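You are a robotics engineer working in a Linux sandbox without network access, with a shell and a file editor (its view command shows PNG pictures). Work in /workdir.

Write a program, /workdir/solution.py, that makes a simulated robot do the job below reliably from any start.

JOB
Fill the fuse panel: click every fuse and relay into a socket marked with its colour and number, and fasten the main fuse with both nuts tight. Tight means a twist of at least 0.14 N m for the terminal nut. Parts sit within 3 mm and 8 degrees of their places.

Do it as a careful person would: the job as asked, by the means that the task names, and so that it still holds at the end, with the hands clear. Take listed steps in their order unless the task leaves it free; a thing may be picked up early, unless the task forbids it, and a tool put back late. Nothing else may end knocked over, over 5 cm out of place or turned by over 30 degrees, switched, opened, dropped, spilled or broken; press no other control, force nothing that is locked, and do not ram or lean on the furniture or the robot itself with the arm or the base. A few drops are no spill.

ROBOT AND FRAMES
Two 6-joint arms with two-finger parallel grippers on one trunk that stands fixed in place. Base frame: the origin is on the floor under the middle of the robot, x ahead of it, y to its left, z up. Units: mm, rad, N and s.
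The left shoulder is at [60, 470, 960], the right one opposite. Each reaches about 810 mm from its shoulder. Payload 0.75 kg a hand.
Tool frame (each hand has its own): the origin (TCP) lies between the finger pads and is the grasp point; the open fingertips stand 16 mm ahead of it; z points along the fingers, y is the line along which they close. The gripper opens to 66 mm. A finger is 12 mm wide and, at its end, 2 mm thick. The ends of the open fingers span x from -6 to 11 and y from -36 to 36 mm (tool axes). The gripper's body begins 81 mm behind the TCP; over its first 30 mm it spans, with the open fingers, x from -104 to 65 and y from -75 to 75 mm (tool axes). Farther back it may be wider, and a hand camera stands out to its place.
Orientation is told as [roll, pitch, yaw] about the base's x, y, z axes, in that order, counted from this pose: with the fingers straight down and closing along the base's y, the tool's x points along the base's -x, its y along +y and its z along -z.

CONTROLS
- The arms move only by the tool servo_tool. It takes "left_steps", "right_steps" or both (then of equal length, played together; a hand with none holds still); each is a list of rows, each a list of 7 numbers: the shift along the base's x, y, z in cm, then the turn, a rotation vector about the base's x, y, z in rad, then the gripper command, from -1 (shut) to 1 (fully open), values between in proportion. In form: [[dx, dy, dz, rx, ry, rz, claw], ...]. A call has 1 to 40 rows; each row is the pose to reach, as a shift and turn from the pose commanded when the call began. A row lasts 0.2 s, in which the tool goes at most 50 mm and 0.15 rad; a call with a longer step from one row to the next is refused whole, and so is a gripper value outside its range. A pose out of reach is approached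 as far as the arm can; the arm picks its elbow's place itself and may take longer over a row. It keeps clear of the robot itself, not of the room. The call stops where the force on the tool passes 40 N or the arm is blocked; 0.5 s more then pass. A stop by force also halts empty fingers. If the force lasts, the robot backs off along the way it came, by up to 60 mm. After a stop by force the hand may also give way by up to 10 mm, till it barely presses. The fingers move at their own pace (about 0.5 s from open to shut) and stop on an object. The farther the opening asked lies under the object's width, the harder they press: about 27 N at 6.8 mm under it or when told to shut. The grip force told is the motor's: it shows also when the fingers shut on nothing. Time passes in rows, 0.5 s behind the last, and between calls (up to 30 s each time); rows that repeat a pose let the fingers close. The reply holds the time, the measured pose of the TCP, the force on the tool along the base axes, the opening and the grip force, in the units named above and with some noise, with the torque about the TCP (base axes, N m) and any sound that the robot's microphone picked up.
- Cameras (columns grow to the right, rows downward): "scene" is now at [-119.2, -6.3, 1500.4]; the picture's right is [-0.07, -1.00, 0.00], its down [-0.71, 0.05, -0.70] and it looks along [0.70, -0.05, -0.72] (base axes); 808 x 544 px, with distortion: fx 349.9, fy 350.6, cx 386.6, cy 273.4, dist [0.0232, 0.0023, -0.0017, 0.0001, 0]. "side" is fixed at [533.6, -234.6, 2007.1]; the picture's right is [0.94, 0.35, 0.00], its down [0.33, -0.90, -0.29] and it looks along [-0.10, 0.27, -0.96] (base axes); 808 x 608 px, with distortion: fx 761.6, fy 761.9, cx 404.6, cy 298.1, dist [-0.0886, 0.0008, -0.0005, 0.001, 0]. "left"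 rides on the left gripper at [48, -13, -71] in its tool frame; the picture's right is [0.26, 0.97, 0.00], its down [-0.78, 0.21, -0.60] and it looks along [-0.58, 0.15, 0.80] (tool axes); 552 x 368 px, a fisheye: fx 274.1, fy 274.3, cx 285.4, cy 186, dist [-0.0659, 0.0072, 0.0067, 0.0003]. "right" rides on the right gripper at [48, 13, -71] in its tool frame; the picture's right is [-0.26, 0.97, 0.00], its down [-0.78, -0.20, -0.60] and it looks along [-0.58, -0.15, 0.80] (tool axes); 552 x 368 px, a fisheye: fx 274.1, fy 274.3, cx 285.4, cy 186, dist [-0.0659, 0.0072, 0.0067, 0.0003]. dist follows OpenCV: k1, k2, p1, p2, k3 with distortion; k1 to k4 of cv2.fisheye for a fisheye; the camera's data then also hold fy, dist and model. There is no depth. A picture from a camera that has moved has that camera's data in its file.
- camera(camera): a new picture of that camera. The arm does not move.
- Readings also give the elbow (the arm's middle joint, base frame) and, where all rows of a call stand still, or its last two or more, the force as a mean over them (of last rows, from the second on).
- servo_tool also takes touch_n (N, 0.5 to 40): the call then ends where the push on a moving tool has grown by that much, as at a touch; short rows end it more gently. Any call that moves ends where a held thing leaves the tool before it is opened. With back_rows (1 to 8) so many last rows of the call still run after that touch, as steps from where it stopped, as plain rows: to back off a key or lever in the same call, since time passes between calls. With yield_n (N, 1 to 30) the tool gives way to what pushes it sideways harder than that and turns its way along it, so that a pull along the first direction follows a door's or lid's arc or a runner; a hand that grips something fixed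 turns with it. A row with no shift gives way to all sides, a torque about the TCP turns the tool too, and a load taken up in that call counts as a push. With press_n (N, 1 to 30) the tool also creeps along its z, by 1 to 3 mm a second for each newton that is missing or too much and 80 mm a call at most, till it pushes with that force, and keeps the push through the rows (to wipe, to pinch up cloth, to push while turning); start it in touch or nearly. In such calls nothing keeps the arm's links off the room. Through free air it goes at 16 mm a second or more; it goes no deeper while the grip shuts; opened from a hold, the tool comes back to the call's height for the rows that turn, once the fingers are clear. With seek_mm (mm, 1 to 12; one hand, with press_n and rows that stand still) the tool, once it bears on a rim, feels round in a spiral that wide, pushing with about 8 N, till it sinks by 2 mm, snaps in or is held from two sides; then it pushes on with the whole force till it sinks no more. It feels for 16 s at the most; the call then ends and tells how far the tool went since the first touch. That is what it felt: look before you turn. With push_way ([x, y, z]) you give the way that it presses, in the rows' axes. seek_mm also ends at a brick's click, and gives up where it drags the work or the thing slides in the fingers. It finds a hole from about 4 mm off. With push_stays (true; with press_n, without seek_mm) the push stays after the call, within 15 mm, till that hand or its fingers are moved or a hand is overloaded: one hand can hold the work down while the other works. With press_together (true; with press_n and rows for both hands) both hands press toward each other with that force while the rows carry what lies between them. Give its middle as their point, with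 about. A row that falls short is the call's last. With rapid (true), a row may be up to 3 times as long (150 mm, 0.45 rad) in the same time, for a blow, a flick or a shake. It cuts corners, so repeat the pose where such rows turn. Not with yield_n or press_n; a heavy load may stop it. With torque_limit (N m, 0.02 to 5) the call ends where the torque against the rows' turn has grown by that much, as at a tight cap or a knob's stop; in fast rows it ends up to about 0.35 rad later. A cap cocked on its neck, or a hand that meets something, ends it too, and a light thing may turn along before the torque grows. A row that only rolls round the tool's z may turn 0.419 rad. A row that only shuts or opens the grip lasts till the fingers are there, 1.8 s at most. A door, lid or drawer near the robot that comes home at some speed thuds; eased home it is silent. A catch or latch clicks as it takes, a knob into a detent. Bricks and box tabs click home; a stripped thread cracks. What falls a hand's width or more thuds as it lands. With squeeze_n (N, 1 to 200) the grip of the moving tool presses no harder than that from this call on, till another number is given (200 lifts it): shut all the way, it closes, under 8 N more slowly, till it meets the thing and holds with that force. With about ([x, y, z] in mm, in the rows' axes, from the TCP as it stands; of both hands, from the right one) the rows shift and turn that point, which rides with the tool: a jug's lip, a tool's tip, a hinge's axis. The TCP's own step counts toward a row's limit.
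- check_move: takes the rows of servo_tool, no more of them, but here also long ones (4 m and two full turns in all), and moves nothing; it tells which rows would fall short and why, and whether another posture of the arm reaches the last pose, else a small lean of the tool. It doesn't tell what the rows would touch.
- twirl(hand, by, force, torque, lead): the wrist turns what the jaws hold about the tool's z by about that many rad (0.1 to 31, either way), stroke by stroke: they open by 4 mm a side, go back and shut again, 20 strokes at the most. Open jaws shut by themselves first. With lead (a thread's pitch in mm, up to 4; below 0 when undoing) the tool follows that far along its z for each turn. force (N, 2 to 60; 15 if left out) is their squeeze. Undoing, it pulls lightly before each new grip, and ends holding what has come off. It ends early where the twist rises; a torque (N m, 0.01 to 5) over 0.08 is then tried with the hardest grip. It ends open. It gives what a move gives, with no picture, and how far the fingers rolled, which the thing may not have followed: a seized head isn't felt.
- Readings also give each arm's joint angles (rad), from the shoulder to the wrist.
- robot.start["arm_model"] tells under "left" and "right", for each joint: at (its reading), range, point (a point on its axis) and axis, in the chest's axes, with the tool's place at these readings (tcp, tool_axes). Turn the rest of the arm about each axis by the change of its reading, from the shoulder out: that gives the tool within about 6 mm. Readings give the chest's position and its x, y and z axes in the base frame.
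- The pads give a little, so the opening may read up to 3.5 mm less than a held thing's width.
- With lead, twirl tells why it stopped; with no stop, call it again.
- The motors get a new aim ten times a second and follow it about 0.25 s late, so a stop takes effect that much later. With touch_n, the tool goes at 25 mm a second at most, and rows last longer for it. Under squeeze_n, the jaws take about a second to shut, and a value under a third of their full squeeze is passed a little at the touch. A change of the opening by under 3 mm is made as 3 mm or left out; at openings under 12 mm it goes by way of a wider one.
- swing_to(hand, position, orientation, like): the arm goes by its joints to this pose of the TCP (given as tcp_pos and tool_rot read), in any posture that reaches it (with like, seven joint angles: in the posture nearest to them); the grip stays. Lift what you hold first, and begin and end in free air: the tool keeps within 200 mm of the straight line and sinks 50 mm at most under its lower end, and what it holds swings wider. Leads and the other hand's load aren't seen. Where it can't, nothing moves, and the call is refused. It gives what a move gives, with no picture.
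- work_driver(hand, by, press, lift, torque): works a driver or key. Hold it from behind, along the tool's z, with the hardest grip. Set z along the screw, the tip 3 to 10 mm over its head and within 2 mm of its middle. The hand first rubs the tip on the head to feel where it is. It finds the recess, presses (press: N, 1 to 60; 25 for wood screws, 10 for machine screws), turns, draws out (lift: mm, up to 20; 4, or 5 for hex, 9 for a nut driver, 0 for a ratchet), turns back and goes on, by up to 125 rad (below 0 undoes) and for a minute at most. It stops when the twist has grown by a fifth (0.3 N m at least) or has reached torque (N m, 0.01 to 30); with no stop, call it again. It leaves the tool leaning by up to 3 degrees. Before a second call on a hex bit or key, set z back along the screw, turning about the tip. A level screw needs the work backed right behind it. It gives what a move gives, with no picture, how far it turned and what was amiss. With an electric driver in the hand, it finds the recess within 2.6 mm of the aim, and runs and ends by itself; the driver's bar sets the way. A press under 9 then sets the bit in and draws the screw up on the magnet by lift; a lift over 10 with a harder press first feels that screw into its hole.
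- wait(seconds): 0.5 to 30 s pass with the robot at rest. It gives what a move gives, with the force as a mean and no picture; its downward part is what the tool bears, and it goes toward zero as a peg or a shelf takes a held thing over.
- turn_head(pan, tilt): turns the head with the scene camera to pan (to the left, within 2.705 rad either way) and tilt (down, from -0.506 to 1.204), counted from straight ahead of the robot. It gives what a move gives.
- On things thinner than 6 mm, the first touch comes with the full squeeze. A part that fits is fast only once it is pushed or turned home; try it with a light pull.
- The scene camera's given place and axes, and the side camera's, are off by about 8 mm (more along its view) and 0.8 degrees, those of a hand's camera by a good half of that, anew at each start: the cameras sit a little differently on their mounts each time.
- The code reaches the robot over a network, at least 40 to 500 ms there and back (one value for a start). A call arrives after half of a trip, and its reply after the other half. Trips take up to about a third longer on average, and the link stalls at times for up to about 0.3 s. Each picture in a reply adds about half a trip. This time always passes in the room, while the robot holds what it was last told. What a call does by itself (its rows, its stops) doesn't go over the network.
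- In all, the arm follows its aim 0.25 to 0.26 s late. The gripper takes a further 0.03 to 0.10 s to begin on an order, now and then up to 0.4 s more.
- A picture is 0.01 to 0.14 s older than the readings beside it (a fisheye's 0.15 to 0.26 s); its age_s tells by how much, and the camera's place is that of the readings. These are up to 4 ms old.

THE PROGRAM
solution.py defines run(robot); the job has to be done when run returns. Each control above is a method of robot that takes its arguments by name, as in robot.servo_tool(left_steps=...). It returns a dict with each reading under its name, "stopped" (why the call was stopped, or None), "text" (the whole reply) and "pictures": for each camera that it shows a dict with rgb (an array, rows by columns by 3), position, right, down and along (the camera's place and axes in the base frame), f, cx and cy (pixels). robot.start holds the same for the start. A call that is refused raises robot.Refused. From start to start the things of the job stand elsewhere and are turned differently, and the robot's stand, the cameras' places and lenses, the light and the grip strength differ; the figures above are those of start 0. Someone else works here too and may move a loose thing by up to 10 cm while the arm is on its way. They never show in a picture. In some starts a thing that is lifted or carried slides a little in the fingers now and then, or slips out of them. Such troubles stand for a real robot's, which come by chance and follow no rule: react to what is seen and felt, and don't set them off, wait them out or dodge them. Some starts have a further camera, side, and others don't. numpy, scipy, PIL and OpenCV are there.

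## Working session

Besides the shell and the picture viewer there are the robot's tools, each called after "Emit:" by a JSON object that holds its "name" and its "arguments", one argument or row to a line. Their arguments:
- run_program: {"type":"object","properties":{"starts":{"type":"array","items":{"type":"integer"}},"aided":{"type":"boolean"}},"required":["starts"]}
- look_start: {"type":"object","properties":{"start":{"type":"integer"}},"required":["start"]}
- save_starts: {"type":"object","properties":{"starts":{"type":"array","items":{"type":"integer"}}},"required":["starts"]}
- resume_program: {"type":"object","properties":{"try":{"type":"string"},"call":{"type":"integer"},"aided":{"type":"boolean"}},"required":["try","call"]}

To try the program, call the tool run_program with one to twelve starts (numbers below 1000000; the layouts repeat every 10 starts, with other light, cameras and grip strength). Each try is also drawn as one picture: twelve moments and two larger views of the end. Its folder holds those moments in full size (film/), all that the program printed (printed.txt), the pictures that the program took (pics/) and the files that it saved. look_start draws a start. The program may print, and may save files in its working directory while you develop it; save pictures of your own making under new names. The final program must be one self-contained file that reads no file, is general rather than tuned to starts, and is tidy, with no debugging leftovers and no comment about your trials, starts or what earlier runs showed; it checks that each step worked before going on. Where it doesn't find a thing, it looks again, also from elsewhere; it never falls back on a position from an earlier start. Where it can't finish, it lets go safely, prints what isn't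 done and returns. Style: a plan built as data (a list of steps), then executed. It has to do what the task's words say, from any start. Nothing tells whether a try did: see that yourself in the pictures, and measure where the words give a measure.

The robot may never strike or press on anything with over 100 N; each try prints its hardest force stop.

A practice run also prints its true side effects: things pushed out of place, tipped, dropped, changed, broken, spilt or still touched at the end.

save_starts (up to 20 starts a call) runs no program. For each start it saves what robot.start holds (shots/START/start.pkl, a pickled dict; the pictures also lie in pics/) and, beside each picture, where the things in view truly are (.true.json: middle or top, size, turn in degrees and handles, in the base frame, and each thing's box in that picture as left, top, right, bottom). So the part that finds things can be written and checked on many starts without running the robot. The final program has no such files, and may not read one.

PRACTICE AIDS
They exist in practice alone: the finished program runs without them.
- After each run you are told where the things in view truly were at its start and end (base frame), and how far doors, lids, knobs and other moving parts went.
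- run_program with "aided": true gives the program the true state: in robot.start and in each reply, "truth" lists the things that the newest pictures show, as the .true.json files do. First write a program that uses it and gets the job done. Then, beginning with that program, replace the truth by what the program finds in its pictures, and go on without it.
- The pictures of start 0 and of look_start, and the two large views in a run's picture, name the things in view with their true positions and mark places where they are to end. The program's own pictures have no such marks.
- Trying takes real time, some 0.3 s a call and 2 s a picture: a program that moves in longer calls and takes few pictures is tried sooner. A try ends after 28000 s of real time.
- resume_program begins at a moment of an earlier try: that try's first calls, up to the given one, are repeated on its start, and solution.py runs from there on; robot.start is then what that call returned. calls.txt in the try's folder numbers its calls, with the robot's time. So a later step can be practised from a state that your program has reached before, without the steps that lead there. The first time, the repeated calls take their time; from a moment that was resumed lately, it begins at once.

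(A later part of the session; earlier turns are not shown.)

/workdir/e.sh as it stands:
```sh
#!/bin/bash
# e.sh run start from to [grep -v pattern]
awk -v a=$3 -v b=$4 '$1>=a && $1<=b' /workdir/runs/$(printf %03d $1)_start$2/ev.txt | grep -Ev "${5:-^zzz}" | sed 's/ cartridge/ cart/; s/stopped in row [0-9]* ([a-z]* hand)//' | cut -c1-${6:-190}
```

```bash
cd /workdir; for s in 48 41; do n=$(grep -m1 "STEP fasten nut 1" runs/030_start$s/ev.txt | cut -d' ' -f1); echo == $s; ./e.sh 30 $s $n 9999 'gauge|track |release|HEARD|^[0-9]* [0-9]* grip' 150 | awk '/stroke /{c++; if(c%4!=1 && c>3) next} !/stroke /{c=0} {print}' | head -60; done
```

```text
== 48
725 1638 STEP fasten nut 1
725 1638 pick brass nut right 20 115,-240,-3 lean45h az-119 sl40 -> 5,-48,13 lean45h az-105 last
740 1671 press brass nut lean48h az-105 -0.2,2.8,9.9 0.4,-0.5,0.4 => -1.0,2.6,1.8 2.1,-1.5,0.6   F -8,-7,-1 sank
741 1671 stroke z15.7 29/49 tw0.00 op 18.6 6.2,-43.7,23.8 F -0,1,-0
743 1675 strokes left lean23l az-0 16 31
750 1690 stroke z13.1 56/70 tw0.03 op 18.9 3.8,-51.5,22.9 F -13,8,-0
755 1700 stroke z12.4 52/73 tw0.02 op 18.9 3.7,-51.1,22.8 F -15,9,-1
760 1709 stroke z12.5 56/71 tw-0.02 op 18.9 4.0,-49.9,22.9 F -14,9,0
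770 1729 stroke z12.0 55/72 tw0.00 op 18.3 4.2,-49.1,22.6 F -14,8,1
790 1768 stroke z11.1 56/71 tw0.07 op 18.6 4.0,-49.9,21.3 F -14,9,1
810 1806 stroke z10.0 58/71 tw0.08 op 18.6 3.8,-50.3,20.1 F -13,7,-0
830 1846 stroke z9.0 55/71 tw0.16 op 18.6 4.0,-49.7,20.1 F -14,8,2
850 1885 stroke z8.2 57/71 tw0.04 op 18.6 4.1,-50.3,18.8 F -14,9,0
870 1925 stroke z7.1 60/71 tw0.09 op 18.6 3.8,-50.6,19.3 F -15,10,2
880 1946 STOP : the held thing left the tool; the commanded pose is now the measured one
881 1946 TROUBLE the left arm was stopped: : the held thing left the tool; the commanded pose is now the measured one
881 1946 BACKOFF op 0.0
882 1947 stroke z7.1 44/63 tw0.02 op 0.0 13.5,-36.8,12.4 F 1,-1,1
884 1950 FAILED fasten nut 1 the left arm was stopped: : the held thing left the tool; the commanded pose is now the measured one
884 1950 STEP fasten nut 2
884 1950 pick brass nut right 20 116,-178,-2 lean39h az-165 sl31 -> 5,-98,13 lean39h az-105 last
901 2000 press brass nut lean41h az-103 -2.0,-0.1,6.8 -0.1,0.2,0.5 => -1.3,1.5,-1.7 2.7,-0.8,2.0   F 8,8,8 
902 2000 stroke z11.7 28/40 tw-0.05 op 18.3 5.7,-96.2,18.7 F 2,1,-1
904 2004 strokes right lean39l az-0 14 31
911 2018 stroke z12.6 31/64 tw0.01 op 18.6 6.8,-97.3,24.9 F -6,-11,1
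916 2028 stroke z12.7 55/78 tw0.03 op 18.9 5.0,-97.8,23.9 F -11,-16,2
921 2036 stroke z12.3 32/64 tw-0.00 op 18.6 5.6,-97.5,23.5 F -8,-13,1
931 2054 stroke z11.8 44/78 tw0.07 op 18.3 5.5,-97.5,25.3 F -12,-15,5
951 2090 stroke z11.2 34/64 tw0.09 op 18.3 5.1,-97.7,23.3 F -10,-16,4
971 2126 stroke z10.2 36/64 tw-0.01 op 18.6 5.5,-97.2,20.9 F -6,-11,1
991 2161 stroke z9.4 37/64 tw-0.04 op 18.6 5.7,-97.2,21.0 F -9,-13,2
1011 2197 stroke z8.5 35/64 tw0.00 op 18.3 4.8,-97.9,19.9 F -7,-12,3
1031 2233 stroke z7.8 36/64 tw0.00 op 18.3 4.9,-97.6,18.8 F -7,-13,2
1051 2269 stroke z6.9 36/64 tw0.21 op 18.6 5.9,-97.0,19.9 F -7,-14,3
1071 2304 stroke z6.7 34/64 tw0.07 op 18.6 5.6,-97.3,17.2 F -6,-11,2
1091 2340 stroke z6.7 36/64 tw0.07 op 18.6 6.2,-96.9,18.5 F -5,-12,3
1111 2376 stroke z6.7 34/64 tw0.11 op 18.6 6.8,-96.2,18.0 F -4,-12,2
1131 2412 stroke z6.8 35/64 tw0.28 op 18.6 9.8,-95.5,19.7 F -6,-13,3
1139 2425 rebase -3.6,-3.6,0.0 0.2,0.2,-1.0
1141 2430 stroke z6.8 35/64 tw0.21 op 18.6 10.8,-95.8,18.7 F -6,-13,3
1143 2432 STEP fasten nut 1
1143 2432 strokes left lean23l az-0 16 31
1144 2434 STOP : the force on the tool passed its limit at 40 N (the readings are from after the stop); the commanded pose is now the measured one
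1145 2435 TROUBLE the right arm was stopped: : the force on the tool passed its limit at 40 N (the readings are from after the stop); the commanded po
1145 2435 BACKOFF op 65.4
1147 2438 FAILED fasten nut 1 the right arm was stopped: : the force on the tool passed its limit at 40 N (the readings are from after the stop); the 
1147 2438 STEP fasten nut 1
1147 2438 strokes left lean23l az-0 16 31
1150 2445 rebase -6.8,-9.1,-0.4 0.0,-0.1,-4.2
1158 2456 stroke z7.0 55/70 tw0.24 op 18.9 6.0,-47.4,17.4 F -12,8,-1
1163 2466 STOP : the held thing left the tool; the commanded pose is now the measured one
1164 2467 TROUBLE the left arm was stopped: : the held thing left the tool; the commanded pose is now the measured one
1164 2467 BACKOFF op 0.0
1165 2468 stroke z6.9 49/73 tw-0.00 op 0.0 10.1,-35.2,12.0 F -2,2,-0
1167 2471 FAILED fasten nut 1 the left arm was stopped: : the held thing left the tool; the commanded pose is now the measured one
1167 2471 STEP clear the hands away
== 41
726 1706 STEP fasten nut 1
726 1706 pick brass nut right 20 136,-240,-1 lean45h az-117 sl42 -> 5,-48,13 lean45h az-105 last
741 1747 press brass nut lean46h az-108 0.7,2.4,7.5 0.2,0.1,0.1 => 2.5,-0.9,-0.3 1.0,-0.9,-2.0   F -8,-6,-2 sank
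742 1747 stroke z12.9 33/44 tw0.14 op 18.6 6.1,-46.0,20.8 F 2,2,1
744 1751 strokes left lean23l az-0 16 31
751 1767 stroke z13.3 46/72 tw0.08 op 18.6 3.4,-49.7,21.8 F -12,8,-1
756 1777 stroke z12.6 49/75 tw-0.03 op 18.6 3.7,-48.3,22.7 F -12,10,1
761 1787 stroke z12.6 46/74 tw0.00 op 18.6 3.9,-47.9,22.7 F -14,10,1
771 1807 stroke z12.3 46/74 tw0.07 op 18.9 3.7,-48.2,22.6 F -13,9,2
791 1847 stroke z11.7 55/74 tw0.05 op 18.3 4.2,-47.8,20.6 F -13,10,1
811 1887 stroke z10.3 47/74 tw0.04 op 18.9 3.9,-47.6,20.8 F -12,8,1
831 1928 stroke z9.3 44/74 tw0.03 op 18.6 3.9,-46.9,19.1 F -12,8,0
851 1968 stroke z8.4 44/67 tw0.08 op 18.6 3.9,-48.1,18.5 F -12,8,2
871 2008 stroke z7.2 39/67 tw0.11 op 18.9 4.0,-47.1,17.1 F -12,9,1
891 2048 STOP : the held thing left the tool; the commanded pose is now the measured one
892 2049 TROUBLE the left arm was stopped: : the held thing left the tool; the commanded pose is now the measured one
892 2049 BACKOFF op 0.0
893 2050 stroke z6.9 44/72 tw-0.06 op 0.0 13.9,-34.5,13.0 F -1,1,-1
895 2053 FAILED fasten nut 1 the left arm was stopped: : the held thing left the tool; the commanded pose is now the measured one
895 2053 STEP fasten nut 2
895 2053 pick brass nut right 20 125,-181,0 lean39h az-163 sl31 -> 5,-98,13 lean39h az-105 last
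912 2106 press brass nut lean40h az-106 -1.5,-0.5,8.5 -0.4,-0.1,0.4 => 3.0,-0.2,0.4 0.5,-0.8,0.1   F -6,-6,4 
913 2106 stroke z12.8 34/38 tw-0.05 op 18.6 5.1,-98.9,20.8 F 0,-0,-2
915 2109 strokes right lean39l az-0 14 31
921 2124 stroke z12.9 55/79 tw-0.03 op 18.6 8.9,-97.1,24.8 F -5,-9,0
926 2133 stroke z12.8 60/80 tw-0.09 op 18.6 7.2,-97.7,25.6 F -6,-10,1
931 2143 stroke z12.4 58/80 tw-0.05 op 18.3 9.4,-96.4,25.6 F -4,-7,-0
941 2163 stroke z11.7 41/66 tw-0.04 op 18.6 7.3,-97.9,24.3 F -5,-8,0
961 2201 stroke z11.1 39/66 tw-0.05 op 18.6 7.4,-97.6,22.9 F -7,-11,2
981 2240 stroke z10.3 39/66 tw0.02 op 18.6 6.3,-98.0,21.1 F -5,-8,1
1001 2278 stroke z9.4 38/66 tw-0.03 op 18.6 7.0,-97.5,21.5 F -6,-10,2
1021 2318 stroke z8.6 47/66 tw0.06 op 18.6 7.0,-98.0,21.1 F -4,-9,3
1041 2356 stroke z7.5 43/66 tw-0.05 op 18.6 7.1,-97.6,20.2 F -6,-10,4
1061 2395 stroke z6.9 45/66 tw0.26 op 18.6 6.9,-97.7,19.1 F -10,-17,7
1081 2434 stroke z6.8 36/66 tw0.22 op 18.6 10.3,-96.5,19.3 F -5,-11,4
1083 2437 STEP fasten nut 1
1083 2437 strokes left lean23l az-0 16 31
1084 2439 STOP : the force on the tool passed its limit at 40 N (the readings are from after the stop); the commanded pose is now the measured one
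1085 2440 TROUBLE the right arm was stopped: : the force on the tool passed its limit at 40 N (the readings are from after the stop); the commanded po
1085 2440 BACKOFF op 65.4
1087 2443 FAILED fasten nut 1 the right arm was stopped: : the force on the tool passed its limit at 40 N (the readings are from after the stop); the 
1087 2443 STEP fasten nut 1
1087 2443 strokes left lean23l az-0 16 31
1090 2451 rebase -8.8,-11.1,0.2 0.0,0.1,-4.4
1099 2465 stroke z7.1 47/74 tw0.31 op 18.6 2.7,-49.9,18.5 F -12,9,-0
1104 2474 STOP : the held thing left the tool; the commanded pose is now the measured one
1105 2475 TROUBLE the left arm was stopped: : the held thing left the tool; the commanded pose is now the measured one
1105 2475 BACKOFF op 0.0
1106 2476 stroke z6.6 49/74 tw-0.01 op 0.0 13.6,-34.6,14.2 F 0,0,0
1108 2480 FAILED fasten nut 1 the left arm was stopped: : the held thing left the tool; the commanded pose is now the measured one
1108 2480 STEP clear the hands away
```

```bash
cd /workdir; ls; wc -l src/*.py; cat src/m_job.py
```

```text
bench.pkl
bench.py
cal.pkl
cal.py
cam.py
ck.py
col.pkl
dev.py
e.sh
e10.py
e11.py
e12.py
e13.py
e14.py
e15.py
e16.py
e17.py
e2.py
e3.py
e5.py
e6.py
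e8.py
e9.py
ed.py
exp_head.py
fake.py
fing.pkl
fing.py
fit.py
fr.py
fr2.py
geo.py
k.py
kin.py
lint.py
mk.sh
mos.py
mos2.py
mos3.py
ov.py
p1.py
pan.pkl
pan.py
pan2.py
pics
runs
sh.py
shots
sight.pkl
sm.py
solution.py
src
src_014
src_015
src_016
src_030
start0
t1.py
t10.py
t11.py
t12.py
t13.py
t14.py
t15.py
t16.py
t17.py
t18.py
t19.py
t2.py
t20.py
t21.py
t22.py
t23.py
t24.py
t25.py
t26.py
t27.py
t28.py
t29.py
t3.py
t30.py
t31.py
t32.py
t33.py
t34.py
t35.py
t36.py
t37.py
t38.py
t39.py
t4.py
t40.py
t41.py
t42.py
t43.py
t44.py
t45.py
t46.py
t47.py
t48.py
t49.py
t5.py
t50.py
t51.py
t52.py
t53.py
t54.py
t55.py
t56.py
t57.py
t58.py
t59.py
t6.py
t60.py
t61.py
t62.py
t63.py
t64.py
t65.py
t66.py
t67.py
t68.py
t69.py
t7.py
t70.py
t71.py
t8.py
t9.py
v
x_dev.py
x_head.py
x_lib.py
   119 src/a_geo.py
    95 src/b_model.py
   193 src/c_view.py
   282 src/d_arm.py
    73 src/e_panel.py
   143 src/f_room.py
   354 src/g_plan.py
   343 src/h_look.py
    52 src/i_move.py
   238 src/k_job.py
   212 src/l_hands.py
   196 src/m_job.py
  2300 total
# ----------------------------------------------------------------------------------------------
# The job: fitting.
# ----------------------------------------------------------------------------------------------

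def socket_pose(index):
    kind, middle, _ = SOCKETS[index]
    return shift(*middle, -POCKET[kind])


class Job(Hands):
    desperate = False                       # whether a part may be slid without knowing that it will help

    def fit_one(self, kind, colour, goal, finish):
        """Brings the handiest loose part of a kind and colour into a place."""
        goals = alike(kind, goal)
        loose = [part for part in self.room.parts if (part.kind, part.colour) == (kind, colour) and part.home is None]
        if len(loose) > 1:
            loose.sort(key=lambda part: 2000 if part.T is None else min(1000, route(self.room, self.arms, part, goals)[1]))
        self.bring(loose[0], goals, finish, self.desperate)

    def offer(self, part, goal, height):
        """Lowers the part to this height over its goal; a little to either side, if that has failed before."""
        arm = part.arm
        offset = DITHER[part.tries % len(DITHER)] * unit(np.cross(arm.tool[:3, 1], EZ))
        part.tries, arm.clicked = part.tries + 1, False
        arm.glide(shift(offset + height * EZ) @ goal @ inv(part.H), 4)

    def press(self, part, goal, force, seek=None):
        """Pushes the part down, feeling for the hole or else holding it upright; returns its height over the goal."""
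        arm = part.arm
        if seek:
            arm.seek(force, seek)
        else:
            arm.bear_down(shift((part.T - goal)[:3, 3] * (1, 1, 0)) @ goal @ inv(part.H), force)
        arm.anchor()
        part.T = arm.tool @ part.H
        return part.T[2, 3] - goal[2, 3]

    def lift_off(self, part, goal, height):
        """Draws a part that has not gone in straight up again, and sees how the pushing has left it in the fingers."""
        arm = part.arm
        arm.glide(above(arm.tool, height + goal[2, 3] - (arm.tool @ part.H)[2, 3]), 5)
        self.gauge(part, 0.25)

    def click_in(self, part, goal):
        entry = POCKET[part.kind] + PINS[part.kind]
        contact = POCKET[part.kind] if part.kind == "cartridge" else PINS[part.kind]
        if not self.hover(part, goal, entry + 5):
            return False
        self.offer(part, goal, contact - 1)
        for force, seek in ((20, 3), (26, None), (32, None)):
            height = self.press(part, goal, force, seek)
            if part.arm.clicked and height < 6:
                self.release(part)
                part.T = part.home = goal
                return True
            if height > contact - 4.5:
                break
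        self.lift_off(part, goal, entry + 8)
        return False

    def plug(self, index):
        self.fit_one(SOCKETS[index][0], self.room.labels[index], socket_pose(index), self.click_in)

    def lower_onto_studs(self, part, goal):
        """Lowers the main fuse or a nut over the studs and lets go once it has slid down them."""
        contact = STUD_TOP - goal[2, 3] - (2 if part.kind == "main" else 0)
        if not self.hover(part, goal, contact + 7):
            return False
        self.offer(part, goal, contact - 1)
        for _ in range(2):
            height = self.press(part, goal, 8 if part.kind == "main" else 5, 2.5)
            self.gauge(part)
            if norm((part.T - goal)[:2, 3]) > 2.7:
                break
            if height < 3 and (part.T - goal)[2, 3] < 3.5:
                self.release(part)
                part.T = part.home = goal
                return True
        self.lift_off(part, goal, contact + 10)
        return False

    def mount(self):
        self.fit_one("main", "black", MAIN_HOME, self.lower_onto_studs)

    def nut_on(self, stud):
        return next((part for part in self.room.parts if part.kind == "nut" and part.home is not None
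                     and norm(part.home[:2, 3] - STUDS[stud]) < 5), None)

    def fasten(self, stud):
        if self.nut_on(stud) is None:
            self.fit_one("nut", "brass", shift(*STUDS[stud], NUT_START), self.lower_onto_studs)
        self.tighten(self.nut_on(stud))

    def tighten(self, nut):
        """Turns a nut on its stud till it goes no lower and the fingers slip on it, stroke after stroke."""
        arm, G, azimuths, opening = plan_strokes(self.room, self.arms, nut)
        shares = np.linspace(0, 1, len(azimuths))

        def tools():
            return [shift(nut.T[:3, 3]) @ pose(rz(azimuth)) @ G for azimuth in azimuths]

        def swing(end):
            path = []
            for share, T in zip(shares, tools()[::2 * end - 1]):
                arm.local = blend(bases[1 - end], bases[end], share) @ arm.base
                path.append(arm.joints_for(shift(share * leads[end]) @ T))
            arm.follow(path, 26)

        def settle(end, look):
            if look:
                view = self.look(arm)
                bases[end] = arm.local @ inv(arm.base) if view.placed else bases[0]
                T, fit = fit_part("nut", nut.T, [view], self.room.solids(nut), nut.T, NUT_DOUBT)
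                if fit.support > 0.45 and view.placed:
                    nut.T = nut.home = shift(*nut.T[:2, 3], (nut.T[2, 3] + 3 * T[2, 3]) / 4)
                elif fit.support <= 0.45 and not view.placed:
                    raise Trouble("the panel has moved under the hand")
            leads[end] = np.clip(leads[end] - 0.4 * miss(arm, tools()[-end]), -7, 7)

        for _ in range(3):
            self.approach(arm, above(tools()[0], 15), opening)
            if descend(arm, tools()[0])[2] < 4:
                break
        # For either end of a stroke: the robot's base as the picture there has it, and what makes up for the arm's lag.
        bases, leads = [arm.local @ inv(arm.base)] * 2, np.zeros((2, 3))
        seated, pitch = 0, abs(azimuths[-1] - azimuths[0]) / (2 * np.pi)
        for stroke in range(int(2.2 * (NUT_START - NUT_SEAT) / pitch)):
            settle(0, stroke % 2 == 0)
            arm.grip(0)
            if not 15 < arm.opening < 26:
                raise Trouble(f"the fingers closed to {arm.opening:.0f} mm on the nut")
            swing(1)
            nut.twists.append(np.dot(arm.reply[arm.side + "_moment"], arm.read[:3, 2]) / arm.read[2, 2])
            arm.grip(opening)
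            seated += nut.T[2, 3] < NUT_SEAT + 0.6
            if seated > 5 and np.median(nut.twists[-5:]) - np.median(nut.twists[:15]) > TIGHT:
                return arm.glide(above(arm.tool, 25), 8)
            if seated > 20:
                break
            settle(1, stroke % 2 == 0)
            swing(0)
        raise Trouble("the nut does not come tight")

    def clear_away(self):
        self.empty_hands()
        if self.busy:
            self.withdraw(self.busy)
        self.busy = None


# The job as stages: whether the later ones depend on it, and its steps as (text, action, arguments).
PLAN = [
    (True, [("find the panel", Job.find_panel)]),
    (True, [(f"calibrate the {side} arm", Job.calibrate, side) for side in ("left", "right")]),
    (True, [("read the labels", Job.read_labels)]),
    (True, [("find the parts", Job.find_parts)]),
    (False, [(f"click a {SOCKETS[index][0]} into socket {index + 1}", Job.plug, index)
             for index in (*range(7, -1, -1), *range(16, 12, -1), *range(12, 7, -1))]),
    (True, [("put the main fuse on its studs", Job.mount)]),
    (False, [(f"fasten nut {stud + 1}", Job.fasten, stud) for stud in (0, 1)]),
]
LAST_STEP = ("clear the hands away", Job.clear_away)


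def attempt(job, step):
    """Runs one step; returns None if it worked, else what went wrong, with the hands empty and clear."""
    _, action, *arguments = step
    try:
        action(job, *arguments)
        return None
    except Exception as trouble:
        for remedy in (job.back_off, job.empty_hands) if job.busy else ():
                remedy()
        return str(trouble)


def work_through(job, steps):
    """Tries the steps in turn, and those that fail again after the others; returns what is left, with the reasons."""
    undone = dict.fromkeys(steps)
    for turn in range(3):
        job.desperate = turn > 0
        undone = {step: reason for step in undone if (reason := attempt(job, step))}
    return undone


def run(robot):
    job, undone, blocked = Job(robot), {}, False
    for vital, steps in PLAN:
        left = dict.fromkeys(steps, "an earlier step is missing") if blocked else work_through(job, steps)
        blocked = blocked or (vital and bool(left))
        undone |= left
    undone |= work_through(job, [LAST_STEP])
    for (text, *_), reason in undone.items():
        print(f"Not done: {text} ({reason}).")
```

```bash
cd /workdir; cat src/l_hands.py; cat e.sh; cat sm.py
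```

```text
# ----------------------------------------------------------------------------------------------
# The job: handling.
# ----------------------------------------------------------------------------------------------

DITHER = (0.0, 0.0, 2.0, -2.0, 4.0, -4.0)   # where a part is offered from try to try, across the grip


def above(T, height):
    return shift(0, 0, height) @ T


def miss(arm, T):
    """Where the fingertips are, counted from where they are in the pose T."""
    return apply(arm.tool, FINGERTIP) - apply(T, FINGERTIP)


def descend(arm, T):
    """Goes down to a pose, and once more if the fingertips have stayed above it; returns their miss."""
    arm.glide(T, 5)
    if miss(arm, T)[2] > 1.5:
        arm.glide(above(T, -1), 3)
    return miss(arm, T)


def apart(part, A, B):
    """The farthest that a corner of the part is moved from one pose to the other."""
    return norm(apply(A, part.points(99)) - apply(B, part.points(99)), axis=1).max()


class Hands(Eyes):
    """Picks parts up, puts them down and takes them to their places."""

    def roomy_opening(self, arm, T, part, width, least):
        """The widest handy opening for which the fingers have room round the part."""
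        for gap in (9, 7, 5):
            if np.isfinite(self.room.crowding(arm, T[None], width + 2 * gap + 4, part)[0]):
                return width + 2 * gap
        return width + 2 * least

    def sight(self, arm, part, scale):
        """Measures a resting part from where the hand is; returns the picture, or None if the part lies otherwise."""
        view, before, place = self.look(arm), part.T, part.middle
        if (self.track(part, [view], scale, 0.3 if part.elusive else 0.55)
                or detect(part, [view], self.room, SURE, thorough=False, near=place)):
            part.T = min(alike(part.kind, part.T), key=lambda T: apart(part, before, T))
            return view if apart(part, before, part.T) < 5 * scale + 2 else None
        self.find(part, place)
        part.elusive = norm(part.middle - place) < 4
        part.phantoms.append(place)
        return None

    def pick(self, part, leg):
        """Pinches the part and lifts it, unless a close look shows that the grasp has to be chosen anew."""
        arm, part.T = leg.arm, leg.source
        opening = self.roomy_opening(arm, part.T @ leg.G, part, leg.width, APPROACH_GAP)
        self.use(arm)
        travel(arm, self.room, above(part.T @ leg.G, 30), min(FULL_OPENING, opening + 12))
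        if not self.sight(arm, part, 1.0):
            return
        arm.glide(above(part.T @ leg.G, 14), 10, opening)
        view = self.sight(arm, part, 0.4)
        if not view:
            return
        if norm(descend(arm, part.T @ leg.G)) > 4:
            raise Trouble(f"the fingers do not get down to the {part.name}")
        arm.grip(0)
        if abs(arm.opening + 1.2 - leg.width) > 3.5:
            felt = arm.opening
            arm.grip(opening)
            raise Trouble(f"the fingers closed to {felt:.0f} mm on the {part.name}")
        H = inv(arm.tool) @ part.T
        H = pose(rot(np.cross((H @ leg.G)[:3, 1], EY)), FINGERTIP) @ shift(-FINGERTIP) @ H
        part.H = shift(0, -apply(H @ leg.G, FINGERTIP)[1], 0) @ H
        part.arm, part.width, arm.load = arm, leg.width, part
        part.tries, part.phantoms, part.elusive = 0, [], False
        arm.glide(above(arm.tool, 28), 6)
        self.gauge(part, 0.15 if view.placed else 0.45)

    def gauge(self, part, trust=0.15):
        """Measures how a part sits in the hand, allowing for a slide in the fingers; returns the picture."""
        arm = part.arm
        if arm.opening < part.width / 2:
            raise Trouble(f"the {part.name} has left the fingers")
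        view, solids = self.look(arm), self.room.solids(part)
        view.hidden = view.bare
        T, fit = fit_held(part, view, solids, trust)
        if fit.support > 0.4:
            if part.kind == "cartridge" and upside_down(part, T, [view], solids):
                T = overturned(part, T)
            part.T, part.H = T, inv(view.tool) @ T
        return view

    def hover(self, part, target, height, allowance=2.5):
        """Holds the part so high over a pose and measures it there; False if its grip no longer suits that pose."""
        arm = part.arm
        for again in (False, True):
            travel(arm, self.room, above(target @ inv(part.H), height + 12))
            arm.glide(above(target @ inv(part.H), height), 8)
            if not self.gauge(part).misplaced or again:
                break
            self.recheck_panel(arm)
        tool = target @ inv(part.H)
        room_left = np.isfinite(self.room.crowding(arm, tool[None], part.width + 6, part, allowance)[0])
        return room_left and arm.slack(tool) > -3 * allowance

    def release(self, part):
        arm, part.T = part.arm, part.arm.tool @ part.H
        arm.load = part.arm = part.H = None
        arm.grip(self.roomy_opening(arm, arm.tool, part, part.width, RELEASE_GAP))
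        arm.glide(above(arm.tool, 28), 8)

    def put_down(self, part, target, allowance=2.5):
        arm = part.arm
        if self.hover(part, target, 8 + allowance, allowance):
            if descend(arm, above(target @ inv(part.H), -0.7))[2] > 2.7 + allowance:
                self.room.blocked.append(target[:3, 3])
                raise Trouble(f"something is in the way under the {part.name}")
            self.release(part)
            part.T, part.level = shift((part.T - target)[:3, 3] * (1, 1, 0)) @ target, True

    def set_aside(self, part):
        """Puts a held part down in any free place, with as much room for the fingers as its grip allows."""
        faces = [face for face, _ in FACES[part.kind]]
        for some, allowance in ((faces[:1], 1.5), (faces[:1], 4), (faces, 4), (faces, 7), ([part.T[:3, :3]], 12)):
            stops = stops_for(self.room, part, some)
            legs, _ = cheapest(self.room, part, [part.hold(allowance)], stops, 0, len(stops), 1)
            if legs:
                return self.put_down(part, legs[0].target, allowance + 2)
        raise Trouble(f"there is no place to put the {part.name} down")

    def drag(self, part, desperate):
        """Slides a part that cannot be pinched where it lies, with a fingertip on its top, for as long as it follows."""
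        arm = min(self.arms, key=lambda arm: norm(arm.shoulder - part.middle))
        cost, tool, way, opening = min((plan_drag(self.room, arm, part, width) for width in (12, FULL_OPENING)), key=first)
        if cost > (1000 if desperate else HOPELESS) or len(part.slips) % 5 == 4:
            part.slips = part.slips[:3]
            raise OutOfReach(f"the fingers cannot get at the {part.name}")
        G = inv(part.T) @ tool
        self.use(arm)
        travel(arm, self.room, above(tool, 20), opening)
        if not self.sight(arm, part, 1.0):
            return
        tool, place = part.T @ G, part.middle
        arm.glide(above(tool, -1), 4)
        arm.bear_down(tool, 4)
        arm.push = arm.push + 3 * arm.base[:3, :3] @ unit(way)
        for share in np.linspace(0, 1, int(norm(way) / 15) + 2)[1:]:
            start = arm.tool
            arm.follow([arm.joints_for(shift(share * way) @ tool)], 5)
            part.T = shift(miss(arm, start) * (1, 1, 0)) @ part.T
            if (not self.track(part, [self.look(arm)], 1.2, 0.35)
                    or part.solids()[0].distance(apply(arm.tool, tip_corners(opening))).min() > 3):
                break
        arm.anchor()
        arm.glide(above(arm.tool, 22), 6)
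        self.find(part, part.middle, closely=False)
        part.slips = part.slips + [tool[:3, :3]] if norm(part.middle - place) < 10 else []

    def back_off(self):
        """After a mishap: clears the hand, and looks for its part if that has been lost."""
        arm, part = self.busy, self.busy.load
        arm.anchor()
        place = apply(arm.tool, FINGERTIP)
        lost = part is not None and arm.opening < part.width / 2
        if lost:
            arm.load = part.arm = part.H = None
        elif part is None and arm.claw == -1:
            arm.grip(arm.opening + 2 * RELEASE_GAP)
        arm.glide(raised(arm, above(arm.tool, 22), FINGERTIP[None], 15), 6)
        if lost:
            self.find(part, place)

    def bring(self, part, goals, finish, desperate):
        """Takes a part, leg by leg, till `finish` has left it in one of the goal poses."""
        reason, surveyed = f"no way was found for the {part.name}", False
        for _ in range(30):
            if part.T is None:
                self.find(part, (0, 0))
            try:
                legs, _ = route(self.room, self.arms, part, goals)
                if legs is None and part.H is not None:
                    self.set_aside(part)
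                elif legs is None and not surveyed:
                    surveyed = True
                    self.find(part, part.middle, closely=False)
                elif legs is None:
                    self.drag(part, desperate)
                elif part.H is None:
                    self.pick(part, legs[0])
                elif not legs[0].last:
                    self.put_down(part, legs[0].target)
                elif finish(part, legs[0].target):
                    return
                elif part.tries >= 2 * len(DITHER) or (part.tries >= len(DITHER) and part.kind != "nut"):
                    self.set_aside(part)
            except OutOfReach:
                raise
            except Trouble as trouble:
                reason = str(trouble)
                self.back_off()
        raise Trouble(reason)

    def empty_hands(self):
        for arm, _ in itertools.product(self.arms, range(4)):
            part = arm.load
            if part:
                try:
                    self.set_aside(part)
                except Trouble:
                    self.back_off()


#!/bin/bash
# e.sh run start from to [grep -v pattern]
awk -v a=$3 -v b=$4 '$1>=a && $1<=b' /workdir/runs/$(printf %03d $1)_start$2/ev.txt | grep -Ev "${5:-^zzz}" | sed 's/ cartridge/ cart/; s/stopped in row [0-9]* ([a-z]* hand)//' | cut -c1-${6:-190}
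import sys,glob,collections,re
AB={'TROUBLE':'T','LIFTOFF':'L','FIND':'F','TRACKFAIL':'t','DRAG':'D','ASIDE':'A','HOVERFAIL':'H','RECHECK':'R','rebase':'b','STOP':'S','FAILED':'X','CRASH':'CRASH','pick':'p','press':'i'}
def short(t):
    t=' '.join(t); m=re.match(r'click a (\w)\w+ into socket (\d+)',t)
    return m.group(1)+m.group(2) if m else {'put':'main','fas':'nut'+t[-1],'cle':'end','cal':'cal','fin':'find','rea':'lab','ins':'insp'}.get(t[:3],t[:6])
for d in sorted(glob.glob(f'/workdir/runs/{int(sys.argv[1]):03d}_start*')):
    try: E=[l.split() for l in open(d+'/ev.txt')]
    except Exception: print(d[-8:],'no log'); continue
    E=[e for e in E if len(e)>2 and e[0].isdigit()]; st=[i for i,e in enumerate(E) if e[2]=='STEP']+[len(E)-1]; out=[]
    for a,b in zip(st,st[1:]):
        c=collections.Counter(AB[e[2]] for e in E[a:b+1] if e[2] in AB); name=short(E[a][3:]); dt=float(E[b][1])-float(E[a][1])
        odd={k:v for k,v in c.items() if k not in'pi' or v>2}
        if odd: out.append(f"{name}@{E[a][0]}:{dt:.0f}s "+''.join(f'{k}{v if v>1 else ""}' for k,v in c.items()))
    print(d.split('_start')[1],f'[{E[-1][1]}s]',' | '.join(out))
```

```bash
cd /workdir; cat src/d_arm.py; cat src/i_move.py
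```

```text
# ----------------------------------------------------------------------------------------------
# One arm: kinematics, self-calibration, and moves that make up for sag and friction.
# ----------------------------------------------------------------------------------------------

JOINTS = [0, 1, 3, 4, 5, 6]
MAX_REACH = 592.0
SOFTNESS = np.array([0.006, 0.005, 0.004, 0.017, 0.017, 0.055])     # how the joints give, rad per N m


class Kinematics:
    """Waist, shoulder, elbow and a roll-pitch-roll wrist; all angles are zero with the arm straight up."""

    def __init__(self, model, chest):
        points, tip = np.array(model["point"])[JOINTS] + chest, np.array(model["tcp"]) + chest
        self.shoulder = points[1]
        self.links = norm(np.diff([points[1], points[2], points[4], tip], axis=0), axis=1)
        q = self.inverse(pose(nearest_rotation(np.array(model["tool_axes"]).T), tip))
        sign = np.sign((self.jacobian(q)[3:].T * np.array(model["axis"])[JOINTS]).sum(1))
        zero = np.array(model["at"])[JOINTS] - sign * q
        self.limits = np.sort((np.array(model["range"])[JOINTS] - zero[:, None]) * sign[:, None], 1)

    def chain(self, q):
        R, p, axes, points = np.eye(3), self.shoulder, [], []
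        for angle, axis, length in zip(q, (EZ, EY, EY, EZ, EY, EZ), (0, self.links[0], 0, self.links[1], 0, self.links[2])):
            axes.append(R @ axis)
            points.append(p)
            R = R @ rot(axis * angle)
            p = p + R[:, 2] * length
        return pose(R, p), np.array(axes), np.array(points)

    def forward(self, q):
        return self.chain(q)[0]

    def jacobian(self, q):
        T, axes, points = self.chain(q)
        return np.vstack([np.cross(axes, T[:3, 3] - points).T, axes.T])

    def levers(self, q):
        """How the fingertips move with each joint, m per rad."""
        T, axes, points = self.chain(q)
        return np.cross(axes, apply(T, FINGERTIP) - points).T / 1000

    def wrist(self, T):
        return T[..., :3, 3] - T[..., :3, 2] * self.links[2] - self.shoulder

    def inverse(self, T):
        """Joint angles for a pose, or for each of a stack of poses."""
        (x, y, z), (a, b) = np.moveaxis(self.wrist(T), -1, 0), self.links[:2]
        waist = np.arctan2(y, x)
        elbow = np.arccos(np.clip((x * x + y * y + z * z - a * a - b * b) / (2 * a * b), -1, 1))
        lift = np.arctan2(np.hypot(x, y), z) - np.arctan2(b * np.sin(elbow), a + b * np.cos(elbow))
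        forearm = Rotation.from_euler("ZY", np.stack([waist, lift + elbow], -1)).as_matrix()
        M = np.swapaxes(forearm, -1, -2) @ T[..., :3, :3]
        return np.stack([waist, lift, elbow, np.arctan2(M[..., 1, 2], M[..., 0, 2]),
                         np.arccos(np.clip(M[..., 2, 2], -1, 1)), np.arctan2(M[..., 2, 1], -M[..., 2, 0])], -1)

    def reach(self, q):
        a, b = self.links[:2]
        return np.sqrt(a * a + b * b + 2 * a * b * np.cos(np.maximum(q[..., 2], 0)))

    def weight(self, q):
        """Rough torque of the arm's own weight on each joint, N m."""
        T, axes, points = self.chain(q)
        masses = ((2, (points[1] + points[2]) / 2, 0.8), (3, (points[2] + points[4]) / 2, 0.75),
                  (6, apply(T, (-15, 0, -115)), 0.9))
        torque = np.zeros(6)
        for carried_by, middle, mass in masses:
            torque[:carried_by] += (axes * np.cross(middle - points, -9.81e-3 * mass * EZ)).sum(1)[:carried_by]
        return torque


class Arm:
    def __init__(self, robot, side):
        self.robot, self.side = robot, side
        self.sign = 1 if side == "left" else -1
        self.clicked = False                # a click has been heard since this was last cleared
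        start = robot.start
        self.kin = Kinematics(start["arm_model"][side], np.array(start["chest position"]))
        self.note(start)
        self.given_mount = inv(self.read) @ View(start["pictures"][side]).given
        self.command, self.claw = self.read, 1.0
        self.rest = pose(DOWN, (380, 500 * self.sign, 1020))
        self.base = np.eye(4)               # the panel in the robot's base frame, as this arm has it
        self.offsets = np.zeros(6)          # true joint angles less those that are read
        self.hand = np.eye(4)               # the true tool frame in that of the arm's model
        self.mount = self.given_mount       # the camera in the tool's frame
        self.local = np.eye(4)              # what the latest picture adds to the calibration, in the world
        self.sightings, self.finger_fit = [], None
        self.neutral = None                 # the panel's grey in this hand's camera
        self.load = None                    # the part in the hand
        self.push = np.zeros(3)             # the force that the fingertips are to exert, in the base frame
        self.lags = []
        self.sag = np.array([0, 0.002, 0.004, 0.01, 0.01, 0.01])
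        self.band = np.array([0.004, 0.013, 0.008, 0.003, 0.003, 0.005])
        self.bias = np.zeros(6)

    # -- readings

    def note(self, reply):
        self.reply = reply
        R = Rotation.from_euler("xyz", reply[self.side + "_tool_rot"]).as_matrix() @ DOWN
        self.read = pose(R, reply[self.side + "_tcp_pos"])
        self.opening = reply[self.side + "_opening"]
        self.clicked |= "snap" in str(reply.get("heard", ""))

    @property
    def q(self):
        return self.kin.inverse(self.read)

    @property
    def shoulder(self):
        return apply(inv(self.base), self.kin.shoulder)

    def tool_at(self, q):
        return self.local @ inv(self.base) @ self.kin.forward(q + self.offsets) @ self.hand

    @property
    def tool(self):
        return self.tool_at(self.q)

    def place(self, q, tool):
        """Takes in where a picture shows the tool to be at these joint angles."""
        self.local = np.eye(4)
        self.local = tool @ inv(self.tool_at(q))

    def joints_for(self, T):
        return self.kin.inverse(self.base @ inv(self.local) @ T @ inv(self.hand)) - self.offsets

    def slack(self, T):
        """How far a pose lies inside the arm's reach and joint ranges, in mm or their like."""
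        q = self.joints_for(T)
        stretch = np.maximum(self.kin.reach(q), norm(self.kin.wrist(self.base @ T), axis=-1) - 4)
        ranges = np.minimum(q - self.kin.limits[:, 0], self.kin.limits[:, 1] - q).min(-1) - 0.08
        return np.min([MAX_REACH - stretch, 150 * ranges, 150 * (q[..., 4] - 0.3), stretch - 230], 0)

    # -- pictures

    def look(self):
        view = View(self.robot.camera(camera=self.side)["pictures"][self.side])
        self.read = view.given @ inv(self.given_mount)
        view.q, view.opening, view.neutral = self.q, self.opening, self.neutral
        self.locate(view)
        return view

    def locate(self, view):
        """Gives a picture its pose in the world and masks the fingers in it."""
        view.tool, view.mount = self.tool_at(view.q), self.mount
        view.T = inv(view.tool @ self.mount)
        view.hidden = view.bare.copy()
        for finger in apply(inv(self.mount), finger_points(view.opening, FINGER[:, 0])[:, :, :4]):
            for a, b in zip(finger, finger[1:]):
                view.hidden |= view.cover(np.r_[a, b])

    def calibrate(self, base_guess):
        """Panel pose, joint offsets, hand and camera mount from all sightings of the panel and of the fingers."""
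        prior = 1 / np.r_[40, 40, 30, 0.004, 0.004, 0.15, [0.035] * 6, [1.3] * 3, [0.004] * 3, [5.0] * 3, [0.008] * 3]
        self.local, one = np.eye(4), np.eye(6)
        for _ in range(6):
            now = np.r_[untwist(inv(base_guess) @ self.base), self.offsets, untwist(self.hand),
                        untwist(self.mount @ inv(self.given_mount))]
            blocks = []
            for q, camera, root in self.sightings:
                tool, J = self.tool_at(q), self.kin.jacobian(q + self.offsets)
                J = np.kron(np.eye(2), (self.base @ tool)[:3, :3].T) @ J
                blocks.append(root @ np.c_[-adjoint(inv(tool)), J, one, one, untwist(inv(tool) @ camera @ inv(self.mount))])
            if self.finger_fit:
                seen, root = self.finger_fit
                blocks.append(root @ np.c_[np.zeros((6, 18)), one, untwist(seen @ inv(self.mount))])
            rows = np.concatenate([block / (1 + block[:, -1] @ block[:, -1] / 12) ** 0.25 for block in blocks])
            step = np.linalg.lstsq(np.r_[rows[:, :-1], np.diag(prior)], np.r_[rows[:, -1], -prior * now], rcond=None)[0]
            self.base, self.offsets = self.base @ twist(step[:6]), self.offsets + step[6:12]
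            self.hand, self.mount = self.hand @ twist(step[12:18]), twist(step[18:]) @ self.mount

    # -- moves

    def play(self, commands, opening=None, **options):
        """Sends commanded poses (base frame) as rows; returns why the arm stopped, or None."""
        if opening is not None:
            self.claw = float(np.clip(2 * opening / FULL_OPENING - 1, -1, 1))
        for start in range(0, len(commands), 40):
            batch = commands[start:start + 40]
            rows = [[*(T[:3, 3] - self.command[:3, 3]) / 10, *rotvec(T[:3, :3] @ self.command[:3, :3].T), self.claw]
                    for T in batch]
            reply = self.robot.servo_tool(**{self.side + "_steps": [[float(v) for v in row] for row in rows]}, **options)
            self.command = batch[-1]
            self.note(reply)
            if reply["stopped"]:
                self.command = self.read
                return reply["stopped"]
        return None

    def anchor(self):
        """Makes the commanded pose a known one that holds the arm where it is."""
        self.push = np.zeros(3)
        command = self.kin.forward(self.q + self.lead(self.q, 0))
        angles = Rotation.from_matrix(command[:3, :3] @ DOWN).as_euler("xyz")
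        self.note(self.robot.swing_to(hand=self.side, position=command[:3, 3].tolist(), orientation=angles.tolist(),
                                      like=self.reply[self.side + "_joint angles"]))
        self.command = command

    def lead(self, q, way):
        """By how much the command has to lead each joint that moves that way."""
        return self.bias - self.sag * self.kin.weight(q) + self.band * way + SOFTNESS * (self.push @ self.kin.levers(q))

    def learn(self, way):
        """Refits sag and friction to the lag of those joints that have just moved a clear way."""
        q = self.q
        self.lags = self.lags[-60:] + [(self.kin.weight(q), way, self.kin.inverse(self.command) - q)]
        weight, ways, lag = (np.array(column) for column in zip(*self.lags))
        for j in range(6):
            use = ways[:, j] != 0
            A = np.c_[np.ones(use.sum()), -weight[use, j], ways[use, j]] / 0.003
            prior = np.diag([1 / 0.004, 1 / (0.003 if j < 3 else 0.02), 1 / 0.003])
            guess = prior @ (0, 0.002, (0.004, 0.013, 0.008, 0.003, 0.003, 0.005)[j])
            fit = np.linalg.lstsq(np.r_[A, prior], np.r_[lag[use, j] / 0.003, guess], rcond=None)[0]
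            self.bias[j], self.sag[j], self.band[j] = fit[0], fit[1], max(fit[2], 0.001)

    def follow(self, path, speed, opening=None):
        """Runs through joint angles (as read) at `speed` mm a row, leading each joint by its sag and friction."""
        path = np.array([self.q] + list(path))
        tools = [self.kin.forward(q) for q in path]
        cost = [max(norm(B[:3, 3] - A[:3, 3]) / speed, norm(rotvec(inv(A) @ B)) / min(0.13, speed / 200), 1e-6)
                for A, B in zip(tools, tools[1:])]
        along = np.r_[0, np.cumsum(cost)]
        marks = np.linspace(0, along[-1], int(np.ceil(along[-1])) + 1)[1:]
        if along[-1] > 1.5:
            marks = np.r_[marks[:-1], along[-1] - 0.3, along[-1]]
        lag = self.kin.inverse(self.command) - path[0]
        previous, run, commands = path[0], np.zeros(6), []
        for mark in marks:
            q = np.array([np.interp(mark, along, column) for column in path.T])
            run = np.where((q - previous) * run < 0, 0, run) + q - previous
            lag = lag + self.lead(q, 0) - self.lead(previous, 0)
            lag = lag + np.clip(self.lead(q, np.sign(run)) - lag, -6 * np.abs(q - previous), 6 * np.abs(q - previous))
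            commands.append(self.kin.forward(q + lag))
            previous = q
        stopped = self.play(self.spaced(commands), opening)
        if stopped:
            self.anchor()
            raise Trouble(f"the {self.side} arm was stopped: {stopped}")
        return np.sign(run) * (np.abs(run) > 0.03)

    def spaced(self, commands):
        """Adds rows where a step would be longer than allowed."""
        out, last = [], self.command
        for T in commands:
            count = int(np.ceil(max(norm(T[:3, 3] - last[:3, 3]) / 48, norm(rotvec(inv(last) @ T)) / 0.145, 1e-9)))
            out += [blend(last, T, (i + 1) / count) for i in range(count)]
            last = T
        return out

    def line(self, A, B):
        count = int(max(norm(B[:3, 3] - A[:3, 3]) / 12, norm(rotvec(inv(A) @ B)) / 0.08)) + 1
        return [self.joints_for(blend(A, B, (i + 1) / count)) for i in range(count)]

    def glide(self, T, speed, opening=None):
        """Moves the tool along a straight line to a world pose."""
        self.follow(self.line(self.tool, T), speed, opening)

    def arc(self, a, b):
        count = int(np.abs(b - a).max() / 0.03) + 1
        return [a + (b - a) * (i + 1) / count for i in range(count)]

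    def bear_down(self, T, force):
        """Aims at a pose, and as far beyond it as the joints give when the fingertips push straight down."""
        q, self.push = self.joints_for(T), -force * EZ
        start, end = self.kin.inverse(self.command), q + self.lead(q, -np.tanh(20 * self.kin.levers(q)[2]))
        shares = np.minimum(1, np.arange(1, force / 3 + 5) / (force / 3 + 2))
        if self.play(self.spaced([self.kin.forward(start + share * (end - start)) for share in shares])):
            self.anchor()

    def seek(self, force, width):
        """Feels for a hole and pushes into it, the command going askew just as the joints give."""
        levers = self.kin.levers(self.q)
        way = -unit(levers @ (SOFTNESS * levers[2]))
        self.play([self.command] * 3, press_n=float(-force * way[2]), push_way=way.tolist(), seek_mm=width)

    def grip(self, opening):
        if self.play([self.command] * 2, opening):
            self.anchor()


# ----------------------------------------------------------------------------------------------
# Getting about over the bench, and places to look from.
# ----------------------------------------------------------------------------------------------

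def raised(arm, T, points, floor):
    """The pose lifted till these points of the hand are above `floor`, and drawn in as far as the reach demands."""
    lifted = shift(0, 0, max(0.0, floor - apply(T, points)[:, 2].min())) @ T
    inward = unit((arm.shoulder - T[:3, 3]) * (1, 1, 0))
    tries = np.array([shift(inward * d) @ lifted for d in range(0, 80, 2)])
    return tries[np.argmax(np.minimum(arm.slack(tries), min(0.0, arm.slack(T))))]


def travel(arm, room, T, opening=None):
    """Goes up, across by the joints and down to a pose, no higher than the things on the way demand."""
    arm.local, load = np.eye(4), arm.load
    points = np.concatenate([hand_points(arm, width) for width in (arm.opening, opening or arm.opening)])
    if load:
        points = np.r_[points, apply(load.H, load.points(6))]
    for floor in (room.unseen + 14, 28, 40, 55, 80, 120):
        A, B = (raised(arm, end, points, max(floor, room.unseen + 14)) for end in (arm.tool, T))
        across = arm.arc(arm.joints_for(A), arm.joints_for(B))
        P = apply_each(np.array([arm.tool_at(q) for q in across]), points)
        if room.gaps(P, load).min() > 12 and P[..., 2].min() > room.unseen + 6:
            break
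    arm.learn(arm.follow(arm.line(arm.tool, A) + across + arm.line(B, T), 28 if load else 38, opening))


def vantages(arm, room, target, distance):
    """Tool poses that put the target in the clear half of the hand camera's picture, and what each costs."""
    toward, ray = heading(arm.shoulder - target), unit(arm.mount[:3, 2] + (0.25, 0, 0.1))
    R = np.array([leaning(toward + swing, lean, low) for swing in np.arange(-1.2, 1.3, 0.3)
                  for lean in np.arange(0.05, 1.2, 0.15) for low in (True, False)])
    scales = np.array([1.0, 1.2, 1.5, 1.9])
    T = np.concatenate([poses(R, target - R @ (arm.mount[:3, 3] + distance * scale * ray)) for scale in scales])
    cost = np.repeat(2 * np.log(scales), len(R)) + 4 * (1 + (T[:, :3, :3] @ ray)[:, 2])
    P = apply_each(T, hand_points(arm, FULL_OPENING))
    free = (P[..., 2].min(1) > room.unseen + 15) & (room.gaps(P, most=21).min(1) > 20)
    ok = free & (arm.slack(T) > 8) & (np.abs(arm.joints_for(T)[:, 3]) < 2)
    return T[ok], cost[ok]


def vantage(arm, room, target, distance, unlike=()):
    """A handy pose to look at the target from, its camera away from the given places if that can be."""
    T, cost = vantages(arm, room, np.asarray(target, float), distance)
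    if not len(T):
        return None, np.inf
    cost = cost + 0.12 * np.abs(arm.joints_for(T) - arm.q).max(1)
    for eye in unlike:
        cost = cost + 2 * np.exp(-norm((T @ arm.mount)[:, :3, 3] - eye, axis=1) / 50)
    return T[cost.argmin()], cost.min()
```

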